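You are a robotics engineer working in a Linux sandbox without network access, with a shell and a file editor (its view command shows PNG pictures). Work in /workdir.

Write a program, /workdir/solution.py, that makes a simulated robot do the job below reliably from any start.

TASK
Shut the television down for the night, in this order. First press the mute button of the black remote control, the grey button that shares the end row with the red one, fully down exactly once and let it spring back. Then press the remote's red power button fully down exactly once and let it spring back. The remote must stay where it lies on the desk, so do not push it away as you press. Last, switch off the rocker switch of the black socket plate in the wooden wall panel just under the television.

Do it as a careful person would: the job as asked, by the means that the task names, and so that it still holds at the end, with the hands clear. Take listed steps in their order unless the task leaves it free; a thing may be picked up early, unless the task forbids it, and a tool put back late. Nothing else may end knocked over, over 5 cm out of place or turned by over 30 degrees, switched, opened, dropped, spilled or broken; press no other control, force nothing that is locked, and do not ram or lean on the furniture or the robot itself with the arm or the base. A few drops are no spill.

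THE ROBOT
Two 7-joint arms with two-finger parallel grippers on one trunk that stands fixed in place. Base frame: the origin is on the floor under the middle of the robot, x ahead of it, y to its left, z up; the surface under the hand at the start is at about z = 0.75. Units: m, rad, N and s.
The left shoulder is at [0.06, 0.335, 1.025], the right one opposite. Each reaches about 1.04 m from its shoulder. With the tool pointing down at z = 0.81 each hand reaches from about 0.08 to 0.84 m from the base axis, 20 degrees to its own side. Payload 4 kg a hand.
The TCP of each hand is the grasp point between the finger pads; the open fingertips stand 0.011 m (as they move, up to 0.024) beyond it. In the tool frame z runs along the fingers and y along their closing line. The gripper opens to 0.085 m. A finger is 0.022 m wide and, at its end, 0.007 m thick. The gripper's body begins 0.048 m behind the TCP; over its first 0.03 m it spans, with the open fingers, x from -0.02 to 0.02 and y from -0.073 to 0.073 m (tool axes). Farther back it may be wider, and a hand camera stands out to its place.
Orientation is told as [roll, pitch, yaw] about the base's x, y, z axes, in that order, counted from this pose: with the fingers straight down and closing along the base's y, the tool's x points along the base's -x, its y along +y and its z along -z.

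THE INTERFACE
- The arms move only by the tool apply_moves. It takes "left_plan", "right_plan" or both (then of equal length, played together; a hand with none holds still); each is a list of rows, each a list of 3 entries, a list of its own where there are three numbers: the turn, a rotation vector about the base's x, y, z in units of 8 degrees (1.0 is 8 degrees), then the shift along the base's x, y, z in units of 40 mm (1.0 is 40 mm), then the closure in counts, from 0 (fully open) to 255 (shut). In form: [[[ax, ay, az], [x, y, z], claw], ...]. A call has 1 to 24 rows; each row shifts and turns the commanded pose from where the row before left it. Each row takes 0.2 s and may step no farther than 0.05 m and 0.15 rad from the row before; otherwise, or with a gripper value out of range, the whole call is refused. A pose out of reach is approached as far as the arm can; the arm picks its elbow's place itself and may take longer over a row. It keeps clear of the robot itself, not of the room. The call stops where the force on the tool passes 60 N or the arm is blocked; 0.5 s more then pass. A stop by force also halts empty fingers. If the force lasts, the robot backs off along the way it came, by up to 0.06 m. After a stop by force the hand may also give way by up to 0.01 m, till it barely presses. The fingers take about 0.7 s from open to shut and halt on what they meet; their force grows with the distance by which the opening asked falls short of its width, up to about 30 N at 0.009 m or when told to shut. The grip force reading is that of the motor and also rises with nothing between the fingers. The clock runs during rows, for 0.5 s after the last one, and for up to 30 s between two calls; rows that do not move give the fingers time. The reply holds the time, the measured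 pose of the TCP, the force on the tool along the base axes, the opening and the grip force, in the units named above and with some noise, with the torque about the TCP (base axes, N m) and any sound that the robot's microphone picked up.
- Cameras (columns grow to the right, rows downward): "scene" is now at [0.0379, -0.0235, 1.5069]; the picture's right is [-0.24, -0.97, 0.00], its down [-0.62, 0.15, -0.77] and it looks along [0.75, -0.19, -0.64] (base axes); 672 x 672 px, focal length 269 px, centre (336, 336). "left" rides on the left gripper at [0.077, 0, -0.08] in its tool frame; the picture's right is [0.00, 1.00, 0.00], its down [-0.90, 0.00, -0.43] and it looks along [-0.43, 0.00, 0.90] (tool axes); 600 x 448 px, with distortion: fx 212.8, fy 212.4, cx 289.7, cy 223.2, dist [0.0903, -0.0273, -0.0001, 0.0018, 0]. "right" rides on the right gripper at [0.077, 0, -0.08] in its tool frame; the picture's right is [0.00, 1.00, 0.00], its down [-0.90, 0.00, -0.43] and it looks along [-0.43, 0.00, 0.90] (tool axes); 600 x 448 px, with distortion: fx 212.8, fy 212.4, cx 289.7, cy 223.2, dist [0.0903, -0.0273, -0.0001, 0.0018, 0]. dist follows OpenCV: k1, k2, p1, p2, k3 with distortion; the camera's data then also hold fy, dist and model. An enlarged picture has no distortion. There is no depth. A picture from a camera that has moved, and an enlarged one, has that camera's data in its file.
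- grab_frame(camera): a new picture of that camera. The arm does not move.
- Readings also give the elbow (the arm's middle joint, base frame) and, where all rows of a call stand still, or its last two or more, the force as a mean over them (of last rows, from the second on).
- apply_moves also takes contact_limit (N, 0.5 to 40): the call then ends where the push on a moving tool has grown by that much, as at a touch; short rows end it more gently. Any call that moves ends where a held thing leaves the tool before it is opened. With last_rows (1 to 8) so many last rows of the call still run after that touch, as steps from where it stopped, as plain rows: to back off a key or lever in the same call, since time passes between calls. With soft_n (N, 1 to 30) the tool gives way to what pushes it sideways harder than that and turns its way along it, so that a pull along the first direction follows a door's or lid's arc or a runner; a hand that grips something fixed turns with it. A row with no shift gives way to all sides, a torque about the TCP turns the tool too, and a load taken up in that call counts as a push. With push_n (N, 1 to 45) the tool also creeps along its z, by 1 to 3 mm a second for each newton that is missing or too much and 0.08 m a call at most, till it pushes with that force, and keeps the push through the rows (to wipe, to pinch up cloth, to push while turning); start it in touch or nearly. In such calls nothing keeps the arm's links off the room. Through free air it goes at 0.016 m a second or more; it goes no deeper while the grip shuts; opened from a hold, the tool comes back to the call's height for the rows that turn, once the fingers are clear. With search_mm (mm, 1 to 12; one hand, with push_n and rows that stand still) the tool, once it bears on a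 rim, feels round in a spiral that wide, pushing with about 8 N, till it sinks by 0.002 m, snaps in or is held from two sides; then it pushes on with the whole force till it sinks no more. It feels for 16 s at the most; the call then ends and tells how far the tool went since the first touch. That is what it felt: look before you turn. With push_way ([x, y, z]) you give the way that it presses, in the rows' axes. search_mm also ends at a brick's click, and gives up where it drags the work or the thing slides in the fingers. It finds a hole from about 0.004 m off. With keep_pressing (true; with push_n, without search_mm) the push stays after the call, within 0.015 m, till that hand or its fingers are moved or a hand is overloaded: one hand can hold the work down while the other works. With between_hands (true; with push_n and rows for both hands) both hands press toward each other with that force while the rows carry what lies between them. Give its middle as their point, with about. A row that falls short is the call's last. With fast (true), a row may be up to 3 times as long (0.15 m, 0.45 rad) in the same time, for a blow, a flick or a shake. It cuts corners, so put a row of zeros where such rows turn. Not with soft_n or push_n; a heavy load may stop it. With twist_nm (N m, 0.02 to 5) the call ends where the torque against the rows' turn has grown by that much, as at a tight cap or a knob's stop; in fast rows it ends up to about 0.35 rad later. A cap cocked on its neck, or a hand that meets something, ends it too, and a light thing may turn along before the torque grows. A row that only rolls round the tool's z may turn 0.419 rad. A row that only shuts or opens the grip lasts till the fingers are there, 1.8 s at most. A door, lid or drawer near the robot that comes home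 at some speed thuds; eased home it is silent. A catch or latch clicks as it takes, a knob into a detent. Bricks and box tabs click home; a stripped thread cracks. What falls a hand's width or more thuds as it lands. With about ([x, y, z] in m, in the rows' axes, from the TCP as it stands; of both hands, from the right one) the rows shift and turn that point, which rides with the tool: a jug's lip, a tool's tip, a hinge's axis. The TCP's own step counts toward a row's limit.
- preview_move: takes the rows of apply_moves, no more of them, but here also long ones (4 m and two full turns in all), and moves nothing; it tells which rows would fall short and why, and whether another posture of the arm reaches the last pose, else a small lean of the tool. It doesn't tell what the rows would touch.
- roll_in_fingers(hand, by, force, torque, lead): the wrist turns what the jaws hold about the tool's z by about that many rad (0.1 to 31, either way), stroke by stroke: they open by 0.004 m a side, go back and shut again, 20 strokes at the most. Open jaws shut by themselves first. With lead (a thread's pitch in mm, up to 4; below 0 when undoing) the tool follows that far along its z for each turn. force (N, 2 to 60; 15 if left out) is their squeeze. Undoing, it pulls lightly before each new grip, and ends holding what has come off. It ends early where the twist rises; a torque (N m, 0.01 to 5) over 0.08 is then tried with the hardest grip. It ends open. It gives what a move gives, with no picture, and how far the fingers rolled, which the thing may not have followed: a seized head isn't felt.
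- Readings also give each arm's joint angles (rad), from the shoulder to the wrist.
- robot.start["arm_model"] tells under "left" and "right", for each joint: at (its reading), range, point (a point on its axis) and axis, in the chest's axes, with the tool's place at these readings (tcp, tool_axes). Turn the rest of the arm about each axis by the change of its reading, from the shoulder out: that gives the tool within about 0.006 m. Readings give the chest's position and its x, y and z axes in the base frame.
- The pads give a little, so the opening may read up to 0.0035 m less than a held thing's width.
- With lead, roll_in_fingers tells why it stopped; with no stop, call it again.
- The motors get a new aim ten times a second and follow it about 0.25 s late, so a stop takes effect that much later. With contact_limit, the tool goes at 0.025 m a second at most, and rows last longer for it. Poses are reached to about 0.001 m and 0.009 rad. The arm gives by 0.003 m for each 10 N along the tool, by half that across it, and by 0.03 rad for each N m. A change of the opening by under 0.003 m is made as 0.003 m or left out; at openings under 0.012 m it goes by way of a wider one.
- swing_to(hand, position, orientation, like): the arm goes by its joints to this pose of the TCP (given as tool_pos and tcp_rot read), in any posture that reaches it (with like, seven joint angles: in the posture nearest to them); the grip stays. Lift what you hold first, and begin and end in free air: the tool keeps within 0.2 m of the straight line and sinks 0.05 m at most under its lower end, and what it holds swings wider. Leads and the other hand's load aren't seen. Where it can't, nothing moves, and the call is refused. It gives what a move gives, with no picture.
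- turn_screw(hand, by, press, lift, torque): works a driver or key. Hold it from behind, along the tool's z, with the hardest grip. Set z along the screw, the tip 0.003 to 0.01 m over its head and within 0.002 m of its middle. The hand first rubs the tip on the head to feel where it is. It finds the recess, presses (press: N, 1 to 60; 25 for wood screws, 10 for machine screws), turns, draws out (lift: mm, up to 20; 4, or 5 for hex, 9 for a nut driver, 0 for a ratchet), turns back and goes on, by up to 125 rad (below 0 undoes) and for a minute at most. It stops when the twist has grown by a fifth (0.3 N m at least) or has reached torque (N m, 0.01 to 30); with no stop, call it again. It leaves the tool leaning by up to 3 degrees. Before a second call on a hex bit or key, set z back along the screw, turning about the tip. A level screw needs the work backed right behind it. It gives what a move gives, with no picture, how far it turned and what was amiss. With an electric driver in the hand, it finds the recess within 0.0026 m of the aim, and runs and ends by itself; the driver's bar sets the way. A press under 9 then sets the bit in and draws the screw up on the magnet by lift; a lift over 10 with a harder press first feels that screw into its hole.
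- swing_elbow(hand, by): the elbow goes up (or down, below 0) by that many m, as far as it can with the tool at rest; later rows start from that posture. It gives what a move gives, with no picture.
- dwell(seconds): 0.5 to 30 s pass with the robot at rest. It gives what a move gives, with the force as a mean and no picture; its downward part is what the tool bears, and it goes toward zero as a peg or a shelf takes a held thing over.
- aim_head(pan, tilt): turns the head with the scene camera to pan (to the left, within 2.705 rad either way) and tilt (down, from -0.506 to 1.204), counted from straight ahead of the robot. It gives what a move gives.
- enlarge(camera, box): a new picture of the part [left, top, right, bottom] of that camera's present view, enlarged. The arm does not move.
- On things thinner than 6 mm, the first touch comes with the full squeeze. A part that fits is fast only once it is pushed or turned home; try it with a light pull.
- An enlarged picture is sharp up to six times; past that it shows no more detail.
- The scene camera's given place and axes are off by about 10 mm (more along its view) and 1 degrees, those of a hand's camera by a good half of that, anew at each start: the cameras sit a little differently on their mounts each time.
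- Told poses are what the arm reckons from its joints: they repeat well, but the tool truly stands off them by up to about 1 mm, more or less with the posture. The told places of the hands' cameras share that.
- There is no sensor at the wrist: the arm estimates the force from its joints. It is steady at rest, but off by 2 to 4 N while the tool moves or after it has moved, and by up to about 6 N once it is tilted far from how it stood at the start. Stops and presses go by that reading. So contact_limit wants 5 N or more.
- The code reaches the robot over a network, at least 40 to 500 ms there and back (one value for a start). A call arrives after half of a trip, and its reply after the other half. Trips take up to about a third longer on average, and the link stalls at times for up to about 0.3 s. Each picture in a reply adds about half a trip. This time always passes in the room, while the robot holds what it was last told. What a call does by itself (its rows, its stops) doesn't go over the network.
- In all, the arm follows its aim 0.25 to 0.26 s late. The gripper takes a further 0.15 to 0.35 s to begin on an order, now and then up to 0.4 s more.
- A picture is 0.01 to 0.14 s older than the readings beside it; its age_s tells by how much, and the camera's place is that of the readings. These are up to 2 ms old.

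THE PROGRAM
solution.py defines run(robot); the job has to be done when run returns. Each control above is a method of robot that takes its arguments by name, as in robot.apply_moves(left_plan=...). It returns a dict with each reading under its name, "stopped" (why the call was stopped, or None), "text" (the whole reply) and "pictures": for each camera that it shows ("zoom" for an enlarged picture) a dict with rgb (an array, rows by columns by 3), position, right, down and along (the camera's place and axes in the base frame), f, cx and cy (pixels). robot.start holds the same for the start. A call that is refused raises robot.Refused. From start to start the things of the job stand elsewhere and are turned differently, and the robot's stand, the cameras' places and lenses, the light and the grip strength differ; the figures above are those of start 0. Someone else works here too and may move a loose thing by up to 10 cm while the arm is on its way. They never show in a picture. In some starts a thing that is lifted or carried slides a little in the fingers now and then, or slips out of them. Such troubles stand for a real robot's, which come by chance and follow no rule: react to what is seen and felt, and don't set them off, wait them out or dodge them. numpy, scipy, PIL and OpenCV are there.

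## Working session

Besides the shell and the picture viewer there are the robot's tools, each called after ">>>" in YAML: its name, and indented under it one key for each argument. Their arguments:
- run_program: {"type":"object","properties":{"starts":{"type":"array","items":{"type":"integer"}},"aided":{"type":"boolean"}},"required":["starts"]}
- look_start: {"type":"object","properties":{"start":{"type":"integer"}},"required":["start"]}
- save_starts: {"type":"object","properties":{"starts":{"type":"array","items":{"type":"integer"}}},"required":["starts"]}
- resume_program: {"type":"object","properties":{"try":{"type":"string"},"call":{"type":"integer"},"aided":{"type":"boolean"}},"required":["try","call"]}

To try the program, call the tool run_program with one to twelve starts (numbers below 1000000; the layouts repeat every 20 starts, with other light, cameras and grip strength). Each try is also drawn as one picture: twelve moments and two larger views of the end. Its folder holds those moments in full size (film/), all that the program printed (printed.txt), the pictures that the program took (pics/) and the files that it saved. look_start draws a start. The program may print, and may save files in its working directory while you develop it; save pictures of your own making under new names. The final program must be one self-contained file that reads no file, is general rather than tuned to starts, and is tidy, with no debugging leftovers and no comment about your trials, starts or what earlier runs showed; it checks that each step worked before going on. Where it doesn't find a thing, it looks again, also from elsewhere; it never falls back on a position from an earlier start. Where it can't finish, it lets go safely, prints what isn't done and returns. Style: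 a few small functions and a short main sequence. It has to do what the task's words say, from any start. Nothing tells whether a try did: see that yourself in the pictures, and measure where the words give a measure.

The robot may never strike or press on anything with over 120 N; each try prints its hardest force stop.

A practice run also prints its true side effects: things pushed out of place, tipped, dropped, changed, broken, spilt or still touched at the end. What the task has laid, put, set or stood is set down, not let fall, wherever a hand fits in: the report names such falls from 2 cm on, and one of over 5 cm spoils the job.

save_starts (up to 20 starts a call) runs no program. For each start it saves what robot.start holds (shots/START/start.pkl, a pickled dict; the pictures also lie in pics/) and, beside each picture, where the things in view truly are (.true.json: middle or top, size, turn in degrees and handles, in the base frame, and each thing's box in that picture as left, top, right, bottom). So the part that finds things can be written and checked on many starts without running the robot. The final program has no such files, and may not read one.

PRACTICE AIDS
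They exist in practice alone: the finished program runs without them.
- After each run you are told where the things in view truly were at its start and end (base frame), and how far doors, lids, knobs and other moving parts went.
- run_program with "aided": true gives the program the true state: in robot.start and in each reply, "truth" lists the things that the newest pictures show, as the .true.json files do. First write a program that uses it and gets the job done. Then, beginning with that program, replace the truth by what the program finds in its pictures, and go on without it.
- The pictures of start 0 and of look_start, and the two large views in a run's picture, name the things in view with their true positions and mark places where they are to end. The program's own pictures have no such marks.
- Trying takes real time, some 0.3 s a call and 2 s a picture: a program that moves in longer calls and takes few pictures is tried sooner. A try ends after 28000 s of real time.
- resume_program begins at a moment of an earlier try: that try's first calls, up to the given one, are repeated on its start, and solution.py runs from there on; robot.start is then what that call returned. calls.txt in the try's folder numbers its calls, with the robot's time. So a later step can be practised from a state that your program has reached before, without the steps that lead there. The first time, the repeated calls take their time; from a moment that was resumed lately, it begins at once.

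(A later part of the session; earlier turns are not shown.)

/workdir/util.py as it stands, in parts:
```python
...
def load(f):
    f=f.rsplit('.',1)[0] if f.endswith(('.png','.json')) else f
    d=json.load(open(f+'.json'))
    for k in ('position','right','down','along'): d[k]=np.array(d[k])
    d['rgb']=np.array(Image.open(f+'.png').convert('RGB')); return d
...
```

```bash
cd /workdir && cmp solution.py final_b.py && echo same && wc -l solution.py && cat solution.py
```

```text
same
583 solution.py
"""Shut the television down: mute button, power button, then the socket's rocker switch.

The head camera finds the remote and the socket plate roughly. A hand then looks at
its target from several turned poses, which gives the target's place together with the
error of the hand camera's mounting, and presses with one edge of the shut fingertips.
"""
from collections import namedtuple
from contextlib import suppress
from itertools import product

import cv2
import numpy as np
from scipy.ndimage import map_coordinates, maximum_filter
from scipy.optimize import least_squares
from scipy.spatial.transform import Rotation

MM = 0.001
X, Y, Z = np.eye(3)

# The robot. EDGE, the fingertips' edge that presses, and WRIST are in the tool frame;
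# the others are those of the left arm. PARK is higher than the things on the desk.
FINGERS_DOWN = np.diag([-1.0, 1.0, -1.0])
EDGE = np.array([-0.011, 0.0, 0.024])
WRIST = np.array([0.0, 0.0, -0.31])
SHOULDER = np.array([0.06, 0.335, 1.025])
PARK = np.array([0.45, 0.52, 1.06])
PARK_ANGLES = np.radians([125, 0, 0])
PARK_JOINTS = [-0.3, 0.3, 0.2, 1.4, 0.0, 1.45, 1.45]
WRIST_REACH = (0.32, 0.70)
STRIDE = 0.035
SHUT = 255
NO_ERROR = np.zeros(6)
MOUNT_SPREAD = np.array([6 * MM] * 3 + [0.01] * 3)

# The things. BUTTONS are the button tops, from the middle of the remote's end row.
DESK_Z = 0.75
BUTTON_Z = DESK_Z + 21 * MM
POWER, MUTE = 0, 1
BUTTONS = MM * np.array(
    [(-12.5, 0, 0), (12.5, 0, 0), (0, -59, 0)]
    + [(x, y, 0) for y in (-17, -31, -45) for x in (-12.5, 0, 12.5)]
    + [(x, y, 0) for y in (-80, -97) for x in (-12.5, 12.5)])
MARK = np.zeros((1, 3))
MARK_TRAVEL = MM * np.array([3, 0, 1])
PLATE_SIZE = np.array([0.187, 0.093])

# place is (x, y, z, yaw); mount is the hand camera's error, as a shift and a turn.
Fix = namedtuple("Fix", "place mount")


class Trouble(Exception):
    """A step did not work, but may be tried again."""


# ---------------------------------------------------------------- moving

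def tool_axes(angles):
    """The tool's orientation for a heading, a lean and a twist about the fingers."""
    return Rotation.from_euler("ZYZ", angles).as_matrix() @ FINGERS_DOWN


def backed_off(point, angles, distance):
    return point - distance * tool_axes(angles)[:, 2]


def turn_between(old, new):
    return Rotation.from_matrix(new @ old.T).as_rotvec()


class Hand:
    """One arm, steered by the pressing edge of its shut fingers."""

    def __init__(self, robot, side):
        self.robot, self.side = robot, side
        self.sign = 1 if side == "left" else -1
        self.shoulder = SHOULDER * [1, self.sign, 1]
        self.home = PARK * [1, self.sign, 1]
        self.reply = robot.start
        self.clicks = 0
        # Headings count on through a full turn, so that none leads past the wrist's stop.
        wound = self.read("joint angles")[6] < 0
        self.angles = np.array([2 * np.pi * self.sign * wound, 0.0, 0.0])

    def read(self, name):
        return np.array(self.reply[f"{self.side}_{name}"])

    def axes(self):
        return Rotation.from_euler("xyz", self.read("tcp_rot")).as_matrix() @ FINGERS_DOWN

    def edge(self):
        return self.read("tool_pos") + self.axes() @ EDGE

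    def stretch(self, point, angles):
        """How far the wrist is from the shoulder with the edge at this point."""
        return np.linalg.norm(point + tool_axes(angles) @ (WRIST - EDGE) - self.shoulder)

    def play(self, steps):
        """Run (turn, shift) steps and count the clicks that are heard."""
        rows = [[(turn / np.radians(8)).tolist(), (shift / 0.04).tolist(), SHUT]
                for turn, shift in steps]
        for i in range(0, len(rows), 24):
            self.reply = self.robot.apply_moves(**{f"{self.side}_plan": rows[i:i + 24]})
            self.clicks += str(self.reply.get("heard")).count("click")
            if self.reply["stopped"]:
                raise Trouble(f"the {self.side} hand was stopped: {self.reply['stopped']}")

    def shift(self, by, stride=STRIDE, rest=0):
        """Shift without turning, by up to stride a row, then stand still for rest rows."""
        count = 1 + int(np.linalg.norm(by) / stride)
        still = np.zeros(3)
        self.play([(still, by / count)] * count + [(still, still)] * rest)

    def move(self, point, angles):
        """Take the edge to a point in a straight line, turning the hand on the way."""
        start, tcp, axes = self.edge(), self.read("tool_pos"), self.axes()
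        slack = turn_between(tool_axes(self.angles), axes)
        sweep = np.abs(angles - self.angles).sum() + np.linalg.norm(slack)
        count = 1 + int(max(np.linalg.norm(point - start) / STRIDE, sweep / 0.12))
        parts = np.linspace(0, 1, count + 1)
        path = self.angles + np.outer(parts, angles - self.angles)
        steps = []
        for part, between in zip(parts[1:], path[1:]):
            next_axes = Rotation.from_rotvec((1 - part) * slack).as_matrix() @ tool_axes(between)
            next_tcp = start + part * (point - start) - next_axes @ EDGE
            steps.append((turn_between(axes, next_axes), next_tcp - tcp))
            tcp, axes = next_tcp, next_axes
        try:
            self.play(steps)
        finally:
            self.angles = min(path[::-1], key=self.off_by)
        if np.linalg.norm(self.edge() - point) > 0.01 or self.off_by(angles) > 0.05:
            raise Trouble(f"the {self.side} hand did not reach {point.round(3)}")

    def off_by(self, angles):
        return np.linalg.norm(turn_between(tool_axes(angles), self.axes()))

    def settle(self, point):
        """Take out the small error that a move leaves."""
        for _ in range(3):
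            self.shift(point - self.edge(), rest=2)
            if np.linalg.norm(point - self.edge()) < 0.6 * MM:
                break

    def park(self):
        """Back out along the fingers until above the things, go aside and untwist the arm."""
        rise, back = PARK[2] - self.edge()[2], -self.axes()[:, 2]
        if rise > 0.06:
            self.shift(back * (rise - 0.04) / back[2])
        if np.linalg.norm(self.edge() - self.home) > 0.02:
            self.move(self.home, PARK_ANGLES * self.sign)
        if np.abs(self.read("joint angles") - PARK_JOINTS).max() > 0.5:
            with suppress(self.robot.Refused):
                self.reply = self.robot.swing_to(
                    hand=self.side, position=self.read("tool_pos").tolist(),
                    orientation=self.read("tcp_rot").tolist(), like=PARK_JOINTS)

    def look(self, point=None, radius=None):
        """A picture of the hand's camera, enlarged about a point if one is given."""
        picture = grab(self.robot, self.side)
        if point is not None:
            picture = zoom(self.robot, self.side, picture, point, radius)
        return dict(picture, tool=(self.read("tool_pos"), self.axes()))


# ---------------------------------------------------------------- seeing

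def camera_pose(picture, mount):
    axes = np.array([picture["right"], picture["down"], picture["along"]])
    turn = Rotation.from_rotvec(mount[3:]).as_matrix()
    return picture["position"] + mount[:3] @ axes, turn @ axes


def project(picture, points, mount=NO_ERROR):
    """The pixels of base-frame points."""
    eye, axes = camera_pose(picture, mount)
    local = (points - eye) @ axes.T
    flat = local[..., :2] / np.maximum(local[..., 2:], 0.01)
    if "dist" in picture:
        r2 = np.minimum((flat ** 2).sum(-1, keepdims=True), 3.0)
        flat = flat * (1 + picture["dist"][0] * r2 + picture["dist"][1] * r2 ** 2)
    return flat * picture["f"] + [picture["cx"], picture["cy"]]


def pixel_size(picture, point):
    return np.linalg.norm(point - picture["position"]) / picture["f"]


def shows(picture, points, mount=NO_ERROR):
    """Which points lie inside the picture and not behind the hand's own fingers."""
    pixels = project(picture, points, mount)
    inside = ((pixels > 0) & (pixels < picture["rgb"].shape[1::-1])).all(-1)
    if "tool" not in picture:
        return inside
    (tcp, axes), (eye, _) = picture["tool"], camera_pose(picture, mount)
    origin, rays = (eye - tcp) @ axes, (points - eye) @ axes
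    at_tips = origin + rays * (EDGE[2] - origin[2]) / rays[..., 2:]
    x, y = at_tips[..., 0], at_tips[..., 1]
    return inside & ((x > 0.015) | ((np.abs(y) > 0.019) & (x > -0.022)))


def grab(robot, camera):
    return robot.grab_frame(camera=camera)["pictures"][camera]


def zoom(robot, camera, picture, point, radius):
    """An enlarged picture of what lies within radius of a point."""
    size = np.array(picture["rgb"].shape[1::-1])
    half = np.clip(radius / pixel_size(picture, point) * size / size[1], size / 12, size / 2)
    middle = np.clip(project(picture, point), half, size - half)
    box = np.concatenate([middle - half, middle + half]).astype(int).tolist()
    return robot.enlarge(camera=camera, box=box)["pictures"]["zoom"]


class FlatView:
    """A picture redrawn to scale on a square of the plane that two axes span."""

    def __init__(self, picture, middle, axes, radius, cell, mount=NO_ERROR):
        self.axes, self.cell = np.array(axes), cell
        self.corner = middle - radius * self.axes.sum(0)
        count = int(2 * radius / cell) + 1
        points = self.point(np.moveaxis(np.indices((count, count)), 0, -1))
        self.seen = shows(picture, points, mount)
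        self.rgb = cv2.remap(picture["rgb"].astype(np.float32),
                             project(picture, points, mount).astype(np.float32), None,
                             cv2.INTER_LINEAR, borderMode=cv2.BORDER_REPLICATE)

    def point(self, cells):
        return self.corner + self.cell * np.asarray(cells) @ self.axes

    def sample(self, image, points):
        cells = (points - self.corner) @ self.axes.T / self.cell
        return map_coordinates(image, np.moveaxis(cells, -1, 0), order=1)

    def blur(self, image, sigma):
        return cv2.GaussianBlur(image, (0, 0), sigma / self.cell)

    def window(self, width):
        return (int(width / self.cell) | 1,) * 2

    def button_spots(self):
        """High on bright things no larger than a button, in glare as in shadow."""
        level = np.log(self.blur(self.rgb[..., 0], 0.5 * MM) + 30)
        disc = cv2.getStructuringElement(cv2.MORPH_ELLIPSE, self.window(11 * MM))
        small = cv2.morphologyEx(level, cv2.MORPH_TOPHAT, disc)
        return self.blur(small, 1.8 * MM) - self.blur(small, 5 * MM)

    def red_spots(self, sigma, least, count):
        """The points that are reddest against all that lies around them, best first."""
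        red, green, _ = np.moveaxis(self.blur(self.rgb, sigma), -1, 0)
        tint = np.log((red + 15) / (green + 15))
        ring = np.ones(self.window(6 * sigma), np.uint8)
        ring[1:-1, 1:-1] = 0
        score = (tint - cv2.dilate(tint, ring)) * self.seen
        peaks = tint == maximum_filter(tint, self.window(4 * sigma))
        cells = np.argwhere(peaks & (score > least))
        return self.point(cells[np.argsort(-score[tuple(cells.T)])[:count]])

    def patches(self, mask):
        """Middle, size and fill of each patch of a mask, largest first."""
        mask = cv2.morphologyEx(mask.astype(np.uint8), cv2.MORPH_OPEN, np.ones(self.window(0.02)))
        stats = cv2.connectedComponentsWithStats(mask)[2][1:]
        return [(self.point([top + (rows - 1) / 2, left + (columns - 1) / 2]),
                 self.cell * np.array([rows, columns]), area / (rows * columns))
                for left, top, columns, rows, area in stats[np.argsort(-stats[:, 4])]]


def placed(shape, place):
    return place[:3] + Rotation.from_rotvec(place[3] * Z).apply(shape)


def match_remote(picture, around, mount=NO_ERROR):
    """The remote's place, by turning and scaling its buttons about each red spot; or None."""
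    view = FlatView(picture, around, (X, Y), 0.16, 0.7 * MM, mount)
    spots = view.button_spots()
    face = MM * np.mgrid[-16:17:2, -104:5:2, 0:1].reshape(3, -1).T
    pattern = np.exp(-((face[:, None] - BUTTONS) ** 2).sum(-1) / (2 * (2.8 * MM) ** 2)).sum(1)
    pattern -= pattern.mean()
    yaws = np.radians(np.arange(360))
    turns = Rotation.from_rotvec(np.outer(yaws, Z)).as_matrix()
    eye, _ = camera_pose(picture, mount)
    best, place = 0.5, None
    for red, scale in product(view.red_spots(3 * MM, 0.15, 5), (0.96, 1.0, 1.04)):
        points = red + scale * (face - BUTTONS[POWER]) @ turns.transpose(0, 2, 1)
        weight, level = view.sample(view.seen * 1.0, points), view.sample(spots, points)
        energy = (weight * level ** 2).sum(1) * (weight * pattern ** 2).sum(1)
        score = (weight * level * pattern).sum(1) / np.sqrt(energy + 1e-6)
        score[weight.mean(1) <= 0.25] = 0
        i = score.argmax()
        if score[i] > best:
            power = eye + (red - eye) / scale
            best, place = score[i], np.append(power - turns[i] @ BUTTONS[POWER], yaws[i])
    return place


def button_pixels(picture, fix):
    """For each button that should show whole, where it does: a pixel, or None."""
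    points = placed(BUTTONS, fix.place)
    view = FlatView(picture, points.mean(0), (X, Y), 0.07, 0.3 * MM, fix.mount)
    spots = view.button_spots()
    near = MM * np.mgrid[-3.5:3.6:0.1, -3.5:3.6:0.1, 0:1].reshape(3, -1).T
    rims = points[:, None] + 4 * MM * np.array([X, -X, Y, -Y])
    pixels = {}
    for i in np.flatnonzero(shows(picture, rims, fix.mount).all(1)):
        levels = view.sample(spots, points[i] + near)
        offset = near[levels.argmax()]
        found = levels.max() > 0.015 and np.abs(offset).max() < 3.2 * MM
        pixels[i] = project(picture, points[i] + offset, fix.mount) if found else None
    return pixels


def sight_remote(hand, fix):
    """Look at the remote: the picture and the pixels of its buttons."""
    middle = placed(BUTTONS, fix.place).mean(0)
    picture = hand.look(middle, 0.1)
    place = match_remote(picture, middle, fix.mount)
    pixels = {} if place is None else button_pixels(picture, Fix(place, fix.mount))
    pixels = {i: pixel for i, pixel in pixels.items() if pixel is not None}
    if len(pixels) < 4:
        raise Trouble("the remote does not show where it was seen")
    return picture, pixels


def sight_mark(hand, fix):
    """Look at the socket plate: the picture and the pixel of the rocker's red mark."""
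    for radius in (0.07, 0.16):
        picture = hand.look(fix.place[:3], radius)
        view = FlatView(picture, fix.place[:3], (Y, Z), radius, radius / 300, fix.mount)
        for mark in view.red_spots(2.5 * MM, 0.08, 1):
            return picture, {0: project(picture, mark, fix.mount)}
    raise Trouble("the rocker's red mark does not show")


# ---------------------------------------------------------------- finding

def spot_remote(robot, camera):
    """Enlarge the likeliest red spots on the desk until one is the remote's."""
    picture = grab(robot, camera)
    view = FlatView(picture, np.array([0.55, 0, BUTTON_Z]), (X, Y), 0.55, 2 * MM)
    for red in view.red_spots(4 * MM, 0.06, 3):
        place = match_remote(zoom(robot, camera, picture, red, 0.14), red)
        if place is not None:
            ray = place[:3] - picture["position"]
            return place + np.append(ray * (BUTTON_Z - place[2]) / ray[2], 0.0)
    return None


def find_remote(robot, hands):
    """Search with the head, then with each hand from above the desk."""
    for pan in (0.0, 0.4, -0.4):
        robot.aim_head(pan=pan, tilt=0.8)
        place = spot_remote(robot, "scene")
        if place is not None:
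            return place
    for x, hand in product((0.6, 0.4), hands):
        hand.move(np.array([x, 0.2 * hand.sign, PARK[2]]), np.radians([180 * hand.sign, 10, 0]))
        place = spot_remote(robot, hand.side)
        hand.park()
        if place is not None:
            return place
    raise Trouble("the remote was not found")


def plate_shaped(patches):
    return [(middle, size) for middle, size, fill in patches
            if fill > 0.7 and 0.1 < size[0] < 0.3 and 1.4 < size[0] / size[1] < 2.7]


def range_plate(picture, point):
    """The plate's middle from a close picture, in which its size tells how far it is."""
    view = FlatView(picture, point, (Y, Z), 0.16, MM)
    red = view.blur(view.rgb[..., 0], MM)
    line = point + np.outer(np.linspace(-0.08, 0.08, 50), Y)
    plate, wall = (np.median(view.sample(red, line + rise * Z)) for rise in (0.0, 0.08))
    for middle, size in plate_shaped(view.patches(red < 0.6 * plate + 0.4 * wall)):
        return picture["position"] + (middle - picture["position"]) * min(PLATE_SIZE / size)
    return None


def spot_plate(robot):
    """The middle of the black plate just under the screen, which may be lit or dark."""
    picture = grab(robot, "scene")
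    view = FlatView(picture, picture["position"] + X - 0.45 * Z, (Y, Z), 0.9, 4 * MM)
    red, _, blue = np.moveaxis(view.blur(view.rgb, 6 * MM), -1, 0)
    patches = view.patches(((blue > 1.3 * red + 5) | (red < 0.4 * np.median(red))) & view.seen)
    for (screen, size, _), (point, _) in product(patches[:1], plate_shaped(patches)):
        if abs(point[1] - screen[1]) < size[0] / 2 and 0 < screen[2] - point[2] < size[1]:
            return range_plate(zoom(robot, "scene", picture, point, 0.17), point)
    return None


def find_plate(robot):
    for pan, tilt in ((0.0, 0.55), (-0.35, 0.5), (0.35, 0.5)):
        robot.aim_head(pan=pan, tilt=tilt)
        middle = spot_plate(robot)
        if middle is not None:
            return np.append(middle, 0.0)
    raise Trouble("the socket plate was not found")


# ---------------------------------------------------------------- measuring

def fit(shape, guess, sightings):
    """The place and camera error that suit all sightings, and the worst view's misfit."""
    def misses(values):
        points = placed(shape, values[:4])
        return [(project(picture, points[list(pixels)], values[4:]) - list(pixels.values())).ravel()
                * pixel_size(picture, values[:3]) for picture, pixels in sightings]

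    def residuals(values):
        return np.concatenate([np.concatenate(misses(values)) / (0.3 * MM),
                               (values[:4] - guess) / [0.03, 0.03, 0.03, 0.3],
                               values[4:] / MOUNT_SPREAD])

    values = least_squares(residuals, np.append(guess, NO_ERROR), x_scale=0.01).x
    return Fix(values[:4], values[4:]), max(np.sqrt(np.mean(m ** 2)) for m in misses(values))


def survey(hand, shape, guess, sight, views):
    """Sight a thing from each (distance, angles) view and fit its place."""
    fix, sightings = Fix(guess, NO_ERROR), []
    for distance, angles in views:
        hand.move(backed_off(fix.place[:3], angles, distance), angles)
        sightings.append(sight(hand, fix))
        fix, misfit = fit(shape, guess, sightings)
        if misfit > 2 * MM:
            raise Trouble("the views disagree: the thing may have been moved")
    return fix


def remote_views(hand, point, angles):
    """Four views from above the tall things, each turned another way, and a close one."""
    def high(heading, lean, twist):
        turned = angles + np.radians([heading * hand.sign, lean, twist * hand.sign])
        return 0.23 / np.cos(turned[1]), turned

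    def strain(lean):
        distance, turned = high(0, lean, 0)
        return abs(hand.stretch(backed_off(point, turned, distance), turned) - np.mean(WRIST_REACH))

    lean = min(-18, 18, key=strain)
    return [high(0, lean, 0), high(0, lean, 100), high(35, 0, 50), high(0, 0, 0), (0.11, angles)]


def aslant(heading, yaw):
    """The nearest heading with the edge across the buttons: along their sides it can skid."""
    offset = (heading - yaw) % (np.pi / 2)
    return heading - offset + np.clip(offset, *np.radians([15, 75]))


def remote_stance(hands, place):
    """The hand and the angles to press with: leaning, with the camera on the upper side."""
    point = place[:3]
    hands = sorted(hands, key=lambda hand: np.linalg.norm(point - hand.shoulder))
    for lean, hand, swing in product((22, 28, 34, 40), hands, (180, 135, 90)):
        ahead = point - hand.shoulder
        heading = np.arctan2(ahead[1], ahead[0]) + np.radians(swing * hand.sign)
        angles = np.array([aslant(heading, place[3]), np.radians(lean), 0.0])
        spans = [hand.stretch(backed_off(point, turned, distance), turned)
                 for distance, turned in [(0.0, angles)] + remote_views(hand, point, angles)]
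        if WRIST_REACH[0] < min(spans) and max(spans) < WRIST_REACH[1]:
            return hand, angles
    raise Trouble("the remote is out of reach")


def switch_stance(hands, point):
    """The hand and the angles to press with: slanting down at the wall, camera below."""
    hand = min(hands, key=lambda hand: np.linalg.norm(point - hand.shoulder))
    for lean in (50, 55, 60):
        angles = np.radians([0, -lean, 0])
        if hand.stretch(point, angles) < WRIST_REACH[1]:
            break
    return hand, angles


def switch_views(hand, angles):
    """A far, steeper view, three from the side or twisted, and one on the way in."""
    aside, steeper, twist = np.diag(np.radians([30 * hand.sign, 16, 90 * hand.sign]))
    return [(0.28, angles + steeper + twist / 3), (0.18, angles + aside + twist),
            (0.15, angles + twist), (0.12, angles + aside), (0.07, angles)]


# ---------------------------------------------------------------- pressing

def push(hand, way, stride):
    """Push 13 mm in one stroke, then on to a firm stop; let go and tell if there was one."""
    start, free = hand.edge(), hand.read("ft_force")
    firm, asked = False, 0.0
    for step in [13 * MM] + [2 * MM] * 5:
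        asked += step
        hand.shift(way * step, stride, rest=3)
        held_back = asked - (hand.edge() - start) @ way
        firm = held_back > 2.5 * MM and (free - hand.read("ft_force")) @ way > 5
        if firm:
            break
    hand.shift(-way * (asked + 0.01))
    return firm


def confirm_remote(hand, fix):
    """Make sure that the buttons in view still are where the fix has them."""
    picture = hand.look()
    expected = project(picture, placed(BUTTONS, fix.place), fix.mount)
    limit = 2.5 * MM / pixel_size(picture, fix.place[:3])
    agree = [pixel is not None and np.linalg.norm(pixel - expected[i]) < limit
             for i, pixel in button_pixels(picture, fix).items()]
    if sum(agree) < 0.6 * len(agree):
        raise Trouble("the remote has been moved")


def hover(hand, fix, angles, button):
    """Bring the edge just over a button, a little short of its middle."""
    top = placed(BUTTONS[button], fix.place) + MM * Rotation.from_rotvec(angles[0] * Z).apply(X)
    hand.move(backed_off(top, angles, 0.07), angles)
    confirm_remote(hand, fix)
    hand.move(top + 12 * MM * Z, angles)
    hand.settle(top + 6 * MM * Z)
    confirm_remote(hand, fix)


def work_remote(robot, hands, buttons):
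    """Press the listed buttons in turn; one that has clicked is struck off the list."""
    guess = find_remote(robot, hands)
    hand, angles = remote_stance(hands, guess)
    fix = survey(hand, BUTTONS, guess, sight_remote, remote_views(hand, guess[:3], angles))
    while buttons:
        name, button = buttons[0]
        hand.clicks = 0
        try:
            hover(hand, fix, angles, button)
            firm = push(hand, -Z, STRIDE)  # briskly, so that the button does not chatter
        finally:
            if hand.clicks:
                del buttons[0]
        if not hand.clicks:
            raise Trouble(f"the {name} button did not click")
        print(f"{name} button pressed" if firm else f"{name} button clicked, but met no stop")


def work_switch(robot, hands):
    """Press in the rocker's raised, red-marked half and see that it stays in."""
    guess = find_plate(robot)
    hand, angles = switch_stance(hands, guess[:3])
    views = switch_views(hand, angles)
    fix = survey(hand, MARK, guess, sight_mark, views)
    mark = fix.place[:3]
    hand.clicks = 0
    hand.move(mark - 15 * MM * X - 2 * MM * Z, angles)
    hand.settle(mark - 7 * MM * X - 2 * MM * Z)
    push(hand, X, 2 * MM)  # slowly, as the wall does not give
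    hand.move(backed_off(mark, angles, views[-1][0]), angles)
    picture, pixels = sight_mark(hand, fix)
    raised, sunk = np.linalg.norm(project(picture, np.array([mark, mark + MARK_TRAVEL]), fix.mount)
                                  - pixels[0], axis=1)
    if not hand.clicks or raised < sunk:
        raise Trouble("the rocker has not gone over")
    print("socket switched off")


def attempt(robot, hands, step, times):
    """Try a step up to so many times, with the hands parked before and after."""
    for left in reversed(range(times)):
        try:
            return step()
        except (Trouble, robot.Refused) as trouble:
            if not left:
                raise
            print(f"trying again: {trouble}")
        finally:
            for hand in hands:
                hand.park()


def run(robot):
    hands = [Hand(robot, "left"), Hand(robot, "right")]
    buttons = [("mute", MUTE), ("power", POWER)]
    try:
        for hand in hands:
            hand.park()
        attempt(robot, hands, lambda: work_remote(robot, hands, buttons), 4)
        attempt(robot, hands, lambda: work_switch(robot, hands), 2)
    except (Trouble, robot.Refused) as trouble:
        undone = [f"the {name} button" for name, _ in buttons] + ["the socket switch"]
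        print(f"not done: {', '.join(undone)} ({trouble})")
```

```bash
cd /workdir && ls runs | tail -25 && for s in 106 110 111 118 119; do d=$(ls -d runs/03*_start$s); echo "== $d"; ls $d; cat $d/printed.txt; done
```

```text
029_start42
029_start52
029_start55
029_start57
029_start58
030_start100
030_start101
030_start103
030_start104
030_start105
030_start106
030_start107
030_start108
030_start109
030_start110
031_start102
031_start111
031_start112
031_start113
031_start114
031_start115
031_start116
031_start117
031_start118
031_start119
== runs/030_start106
calls.txt
film
film.png
pics
printed.txt
solution.py
mute button pressed
power button pressed
socket switched off
== runs/030_start110
calls.txt
film
film.png
pics
printed.txt
solution.py
mute button pressed
power button pressed
socket switched off
== runs/031_start111
calls.txt
film
film.png
pics
printed.txt
solution.py
mute button pressed
power button pressed
socket switched off
== runs/031_start118
calls.txt
film
film.png
pics
printed.txt
solution.py
mute button pressed
power button pressed
socket switched off
== runs/031_start119
calls.txt
film
film.png
pics
printed.txt
solution.py
mute button pressed
power button pressed
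socket switched off
```

View /workdir/runs/031_start119/film.png

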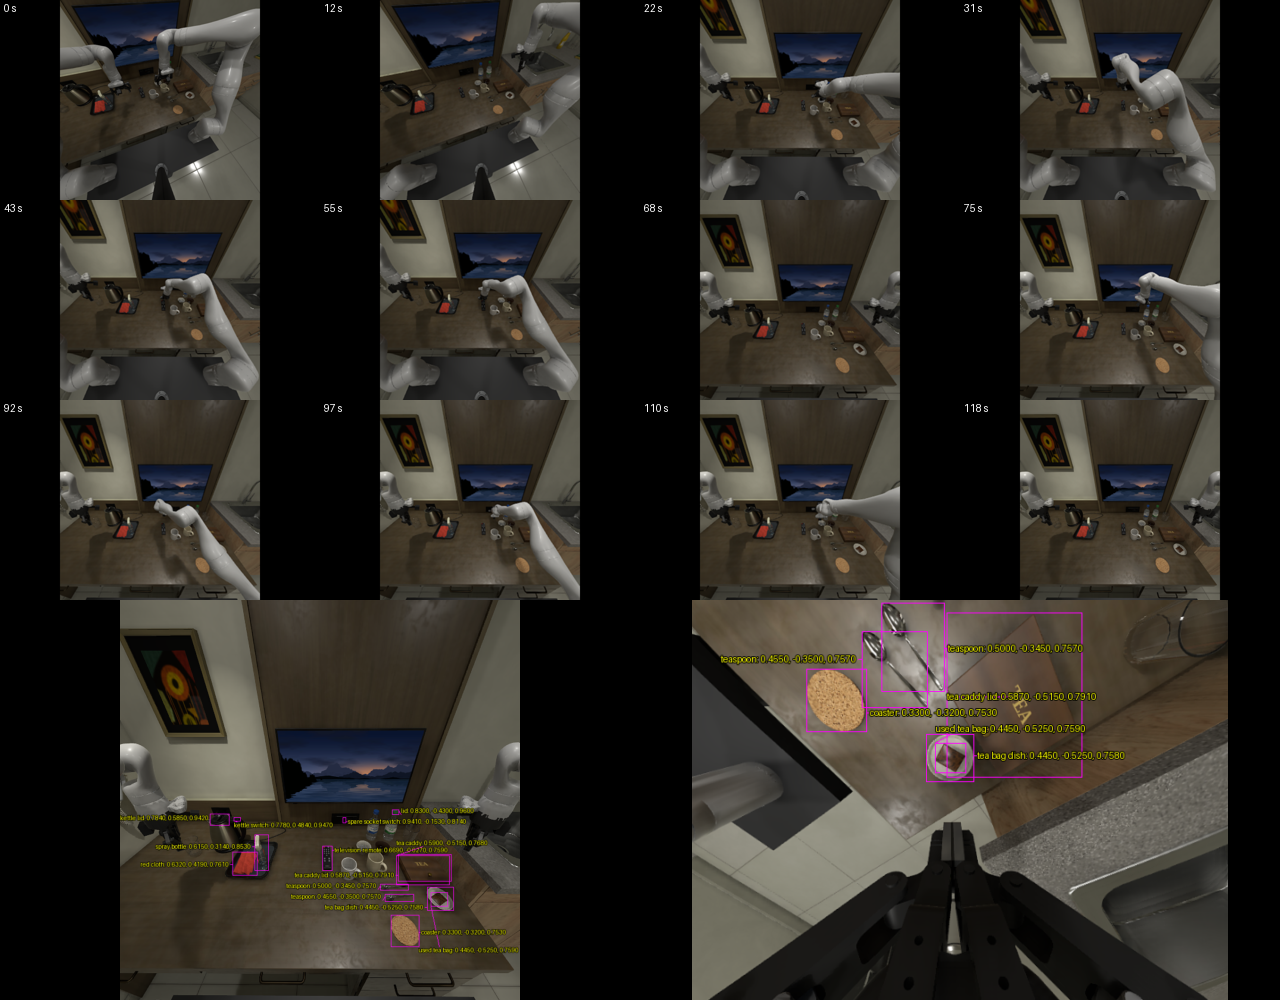

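```bash
cd /workdir && cat runs/031_start119/calls.txt | cut -c1-220 && ls runs/031_start119/pics | head -100; for d in runs/030_* runs/031_*; do cmp $d/solution.py solution.py || echo diff $d; done
```

```text
1 1.3 s apply_moves
2 5.9 s apply_moves
3 7.4 s apply_moves
4 12.1 s apply_moves
5 14.9 s swing_to
6 16.4 s aim_head
7 16.7 s grab_frame
8 17.2 s enlarge
9 21.0 s apply_moves
10 21.4 s grab_frame
11 21.9 s enlarge
12 26.0 s apply_moves
13 26.3 s grab_frame
14 26.8 s enlarge
15 31.1 s apply_moves
16 31.4 s grab_frame
17 31.9 s enlarge
18 35.6 s apply_moves
19 35.9 s grab_frame
20 36.4 s enlarge
21 38.3 s apply_moves
22 38.6 s grab_frame
23 39.1 s enlarge
24 40.7 s apply_moves
25 41.0 s grab_frame
26 42.5 s apply_moves
27 44.0 s apply_moves
28 45.4 s apply_moves
29 46.8 s apply_moves
30 47.1 s grab_frame
31 48.9 s apply_moves
32 50.1 s apply_moves
33 51.3 s apply_moves
34 51.6 s grab_frame
35 53.0 s apply_moves
36 54.6 s apply_moves
37 56.0 s apply_moves
38 56.3 s grab_frame
39 58.2 s apply_moves
40 59.4 s apply_moves
41 61.9 s apply_moves
42 66.4 s apply_moves
43 67.9 s aim_head
44 68.4 s grab_frame
45 68.8 s enlarge
46 75.3 s apply_moves
47 76.9 s apply_moves
48 77.2 s grab_frame
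49 77.7 s enlarge
50 81.9 s apply_moves
51 82.3 s grab_frame
52 82.7 s enlarge
53 85.5 s apply_moves
54 85.8 s grab_frame
55 86.3 s enlarge
56 91.7 s apply_moves
57 92.0 s grab_frame
58 92.4 s enlarge
59 94.6 s apply_moves
60 95.0 s grab_frame
61 95.4 s enlarge
62 97.1 s apply_moves
63 98.5 s apply_moves
64 100.1 s apply_moves
65 102.9 s apply_moves
66 104.7 s apply_moves
67 105.8 s apply_moves
68 107.1 s apply_moves
69 107.4 s grab_frame
70 107.8 s enlarge
71 110.3 s apply_moves
72 115.8 s apply_moves
73 117.8 s apply_moves
000_left.json
000_left.png
000_right.json
000_right.png
000_scene.json
000_scene.png
009_scene.json
009_scene.png
010_zoom.json
010_zoom.png
012_right.json
012_right.png
013_zoom.json
013_zoom.png
016_right.json
016_right.png
017_zoom.json
017_zoom.png
020_right.json
020_right.png
021_zoom.json
021_zoom.png
023_right.json
023_right.png
024_zoom.json
024_zoom.png
027_right.json
027_right.png
028_zoom.json
028_zoom.png
030_right.json
030_right.png
036_right.json
036_right.png
041_right.json
041_right.png
046_right.json
046_right.png
054_scene.json
054_scene.png
055_zoom.json
055_zoom.png
059_right.json
059_right.png
060_zoom.json
060_zoom.png
063_right.json
063_right.png
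064_zoom.json
064_zoom.png
066_right.json
066_right.png
067_zoom.json
067_zoom.png
070_right.json
070_right.png
071_zoom.json
071_zoom.png
073_right.json
073_right.png
074_zoom.json
074_zoom.png
084_right.json
084_right.png
085_zoom.json
085_zoom.png
```

```bash
cd /workdir && cat > hovercheck.py <<'EOF'
import glob, json, os, cv2, numpy as np
rows=[]
for s in (106,110,111,118,119):
    d=glob.glob(f'runs/03*_start{s}')[0]
    fs=sorted(glob.glob(d+'/pics/*_left.json')+glob.glob(d+'/pics/*_right.json'))
    low=[]
    for f in fs:
        j=json.load(open(f))
        p=j.get('position') or j.get('pos')
        if p is None: print(j); break
        low.append((p[2],f,p))
    low=[l for l in low if l[2][0]<0.84 or True]
    cand=[l for l in low if not os.path.basename(l[1]).startswith('000')]
    # hover pictures: the 7th and 9th of the hand's pictures
    pick=[cand[6],cand[8]]
    tiles=[]
    for z,f,p in pick:
        im=cv2.imread(f.replace('.json','.png'))
        crop=im[150:300,200:380]
        crop=cv2.resize(crop,None,fx=2.6,fy=2.6,interpolation=cv2.INTER_CUBIC)
        crop=np.clip(255*(crop/255.)**0.7,0,255).astype(np.uint8)
        cv2.putText(crop,f'{s} {os.path.basename(f)[:3]}',(5,20),0,0.7,(0,255,255),2)
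        tiles.append(crop); print(s,f,np.round(p,4))
    rows.append(np.vstack(tiles))
cv2.imwrite('hovercheck.png',np.hstack(rows[:3]))
cv2.imwrite('hovercheck2.png',np.hstack(rows[3:]))
EOF
python hovercheck.py; ls shots | head -50
```

```text
106 runs/030_start106/pics/033_right.json [0.3012 0.2026 0.9072]
106 runs/030_start106/pics/044_right.json [0.2856 0.1836 0.9071]
110 runs/030_start110/pics/038_right.json [ 0.2949 -0.0643  0.907 ]
110 runs/030_start110/pics/046_right.json [ 0.3179 -0.0734  0.9069]
111 runs/031_start111/pics/034_left.json [0.8045 0.0918 0.906 ]
111 runs/031_start111/pics/045_left.json [0.8037 0.1158 0.906 ]
118 runs/031_start118/pics/034_left.json [ 1.875e-01 -9.000e-04  9.084e-01]
118 runs/031_start118/pics/042_left.json [ 0.1831 -0.0258  0.908 ]
119 runs/031_start119/pics/036_right.json [ 0.7711 -0.0217  0.9069]
119 runs/031_start119/pics/046_right.json [0.7711 0.003  0.9066]
0
1
10
11
12
13
14
15
16
17
18
19
2
3
4
5
6
7
8
9
```

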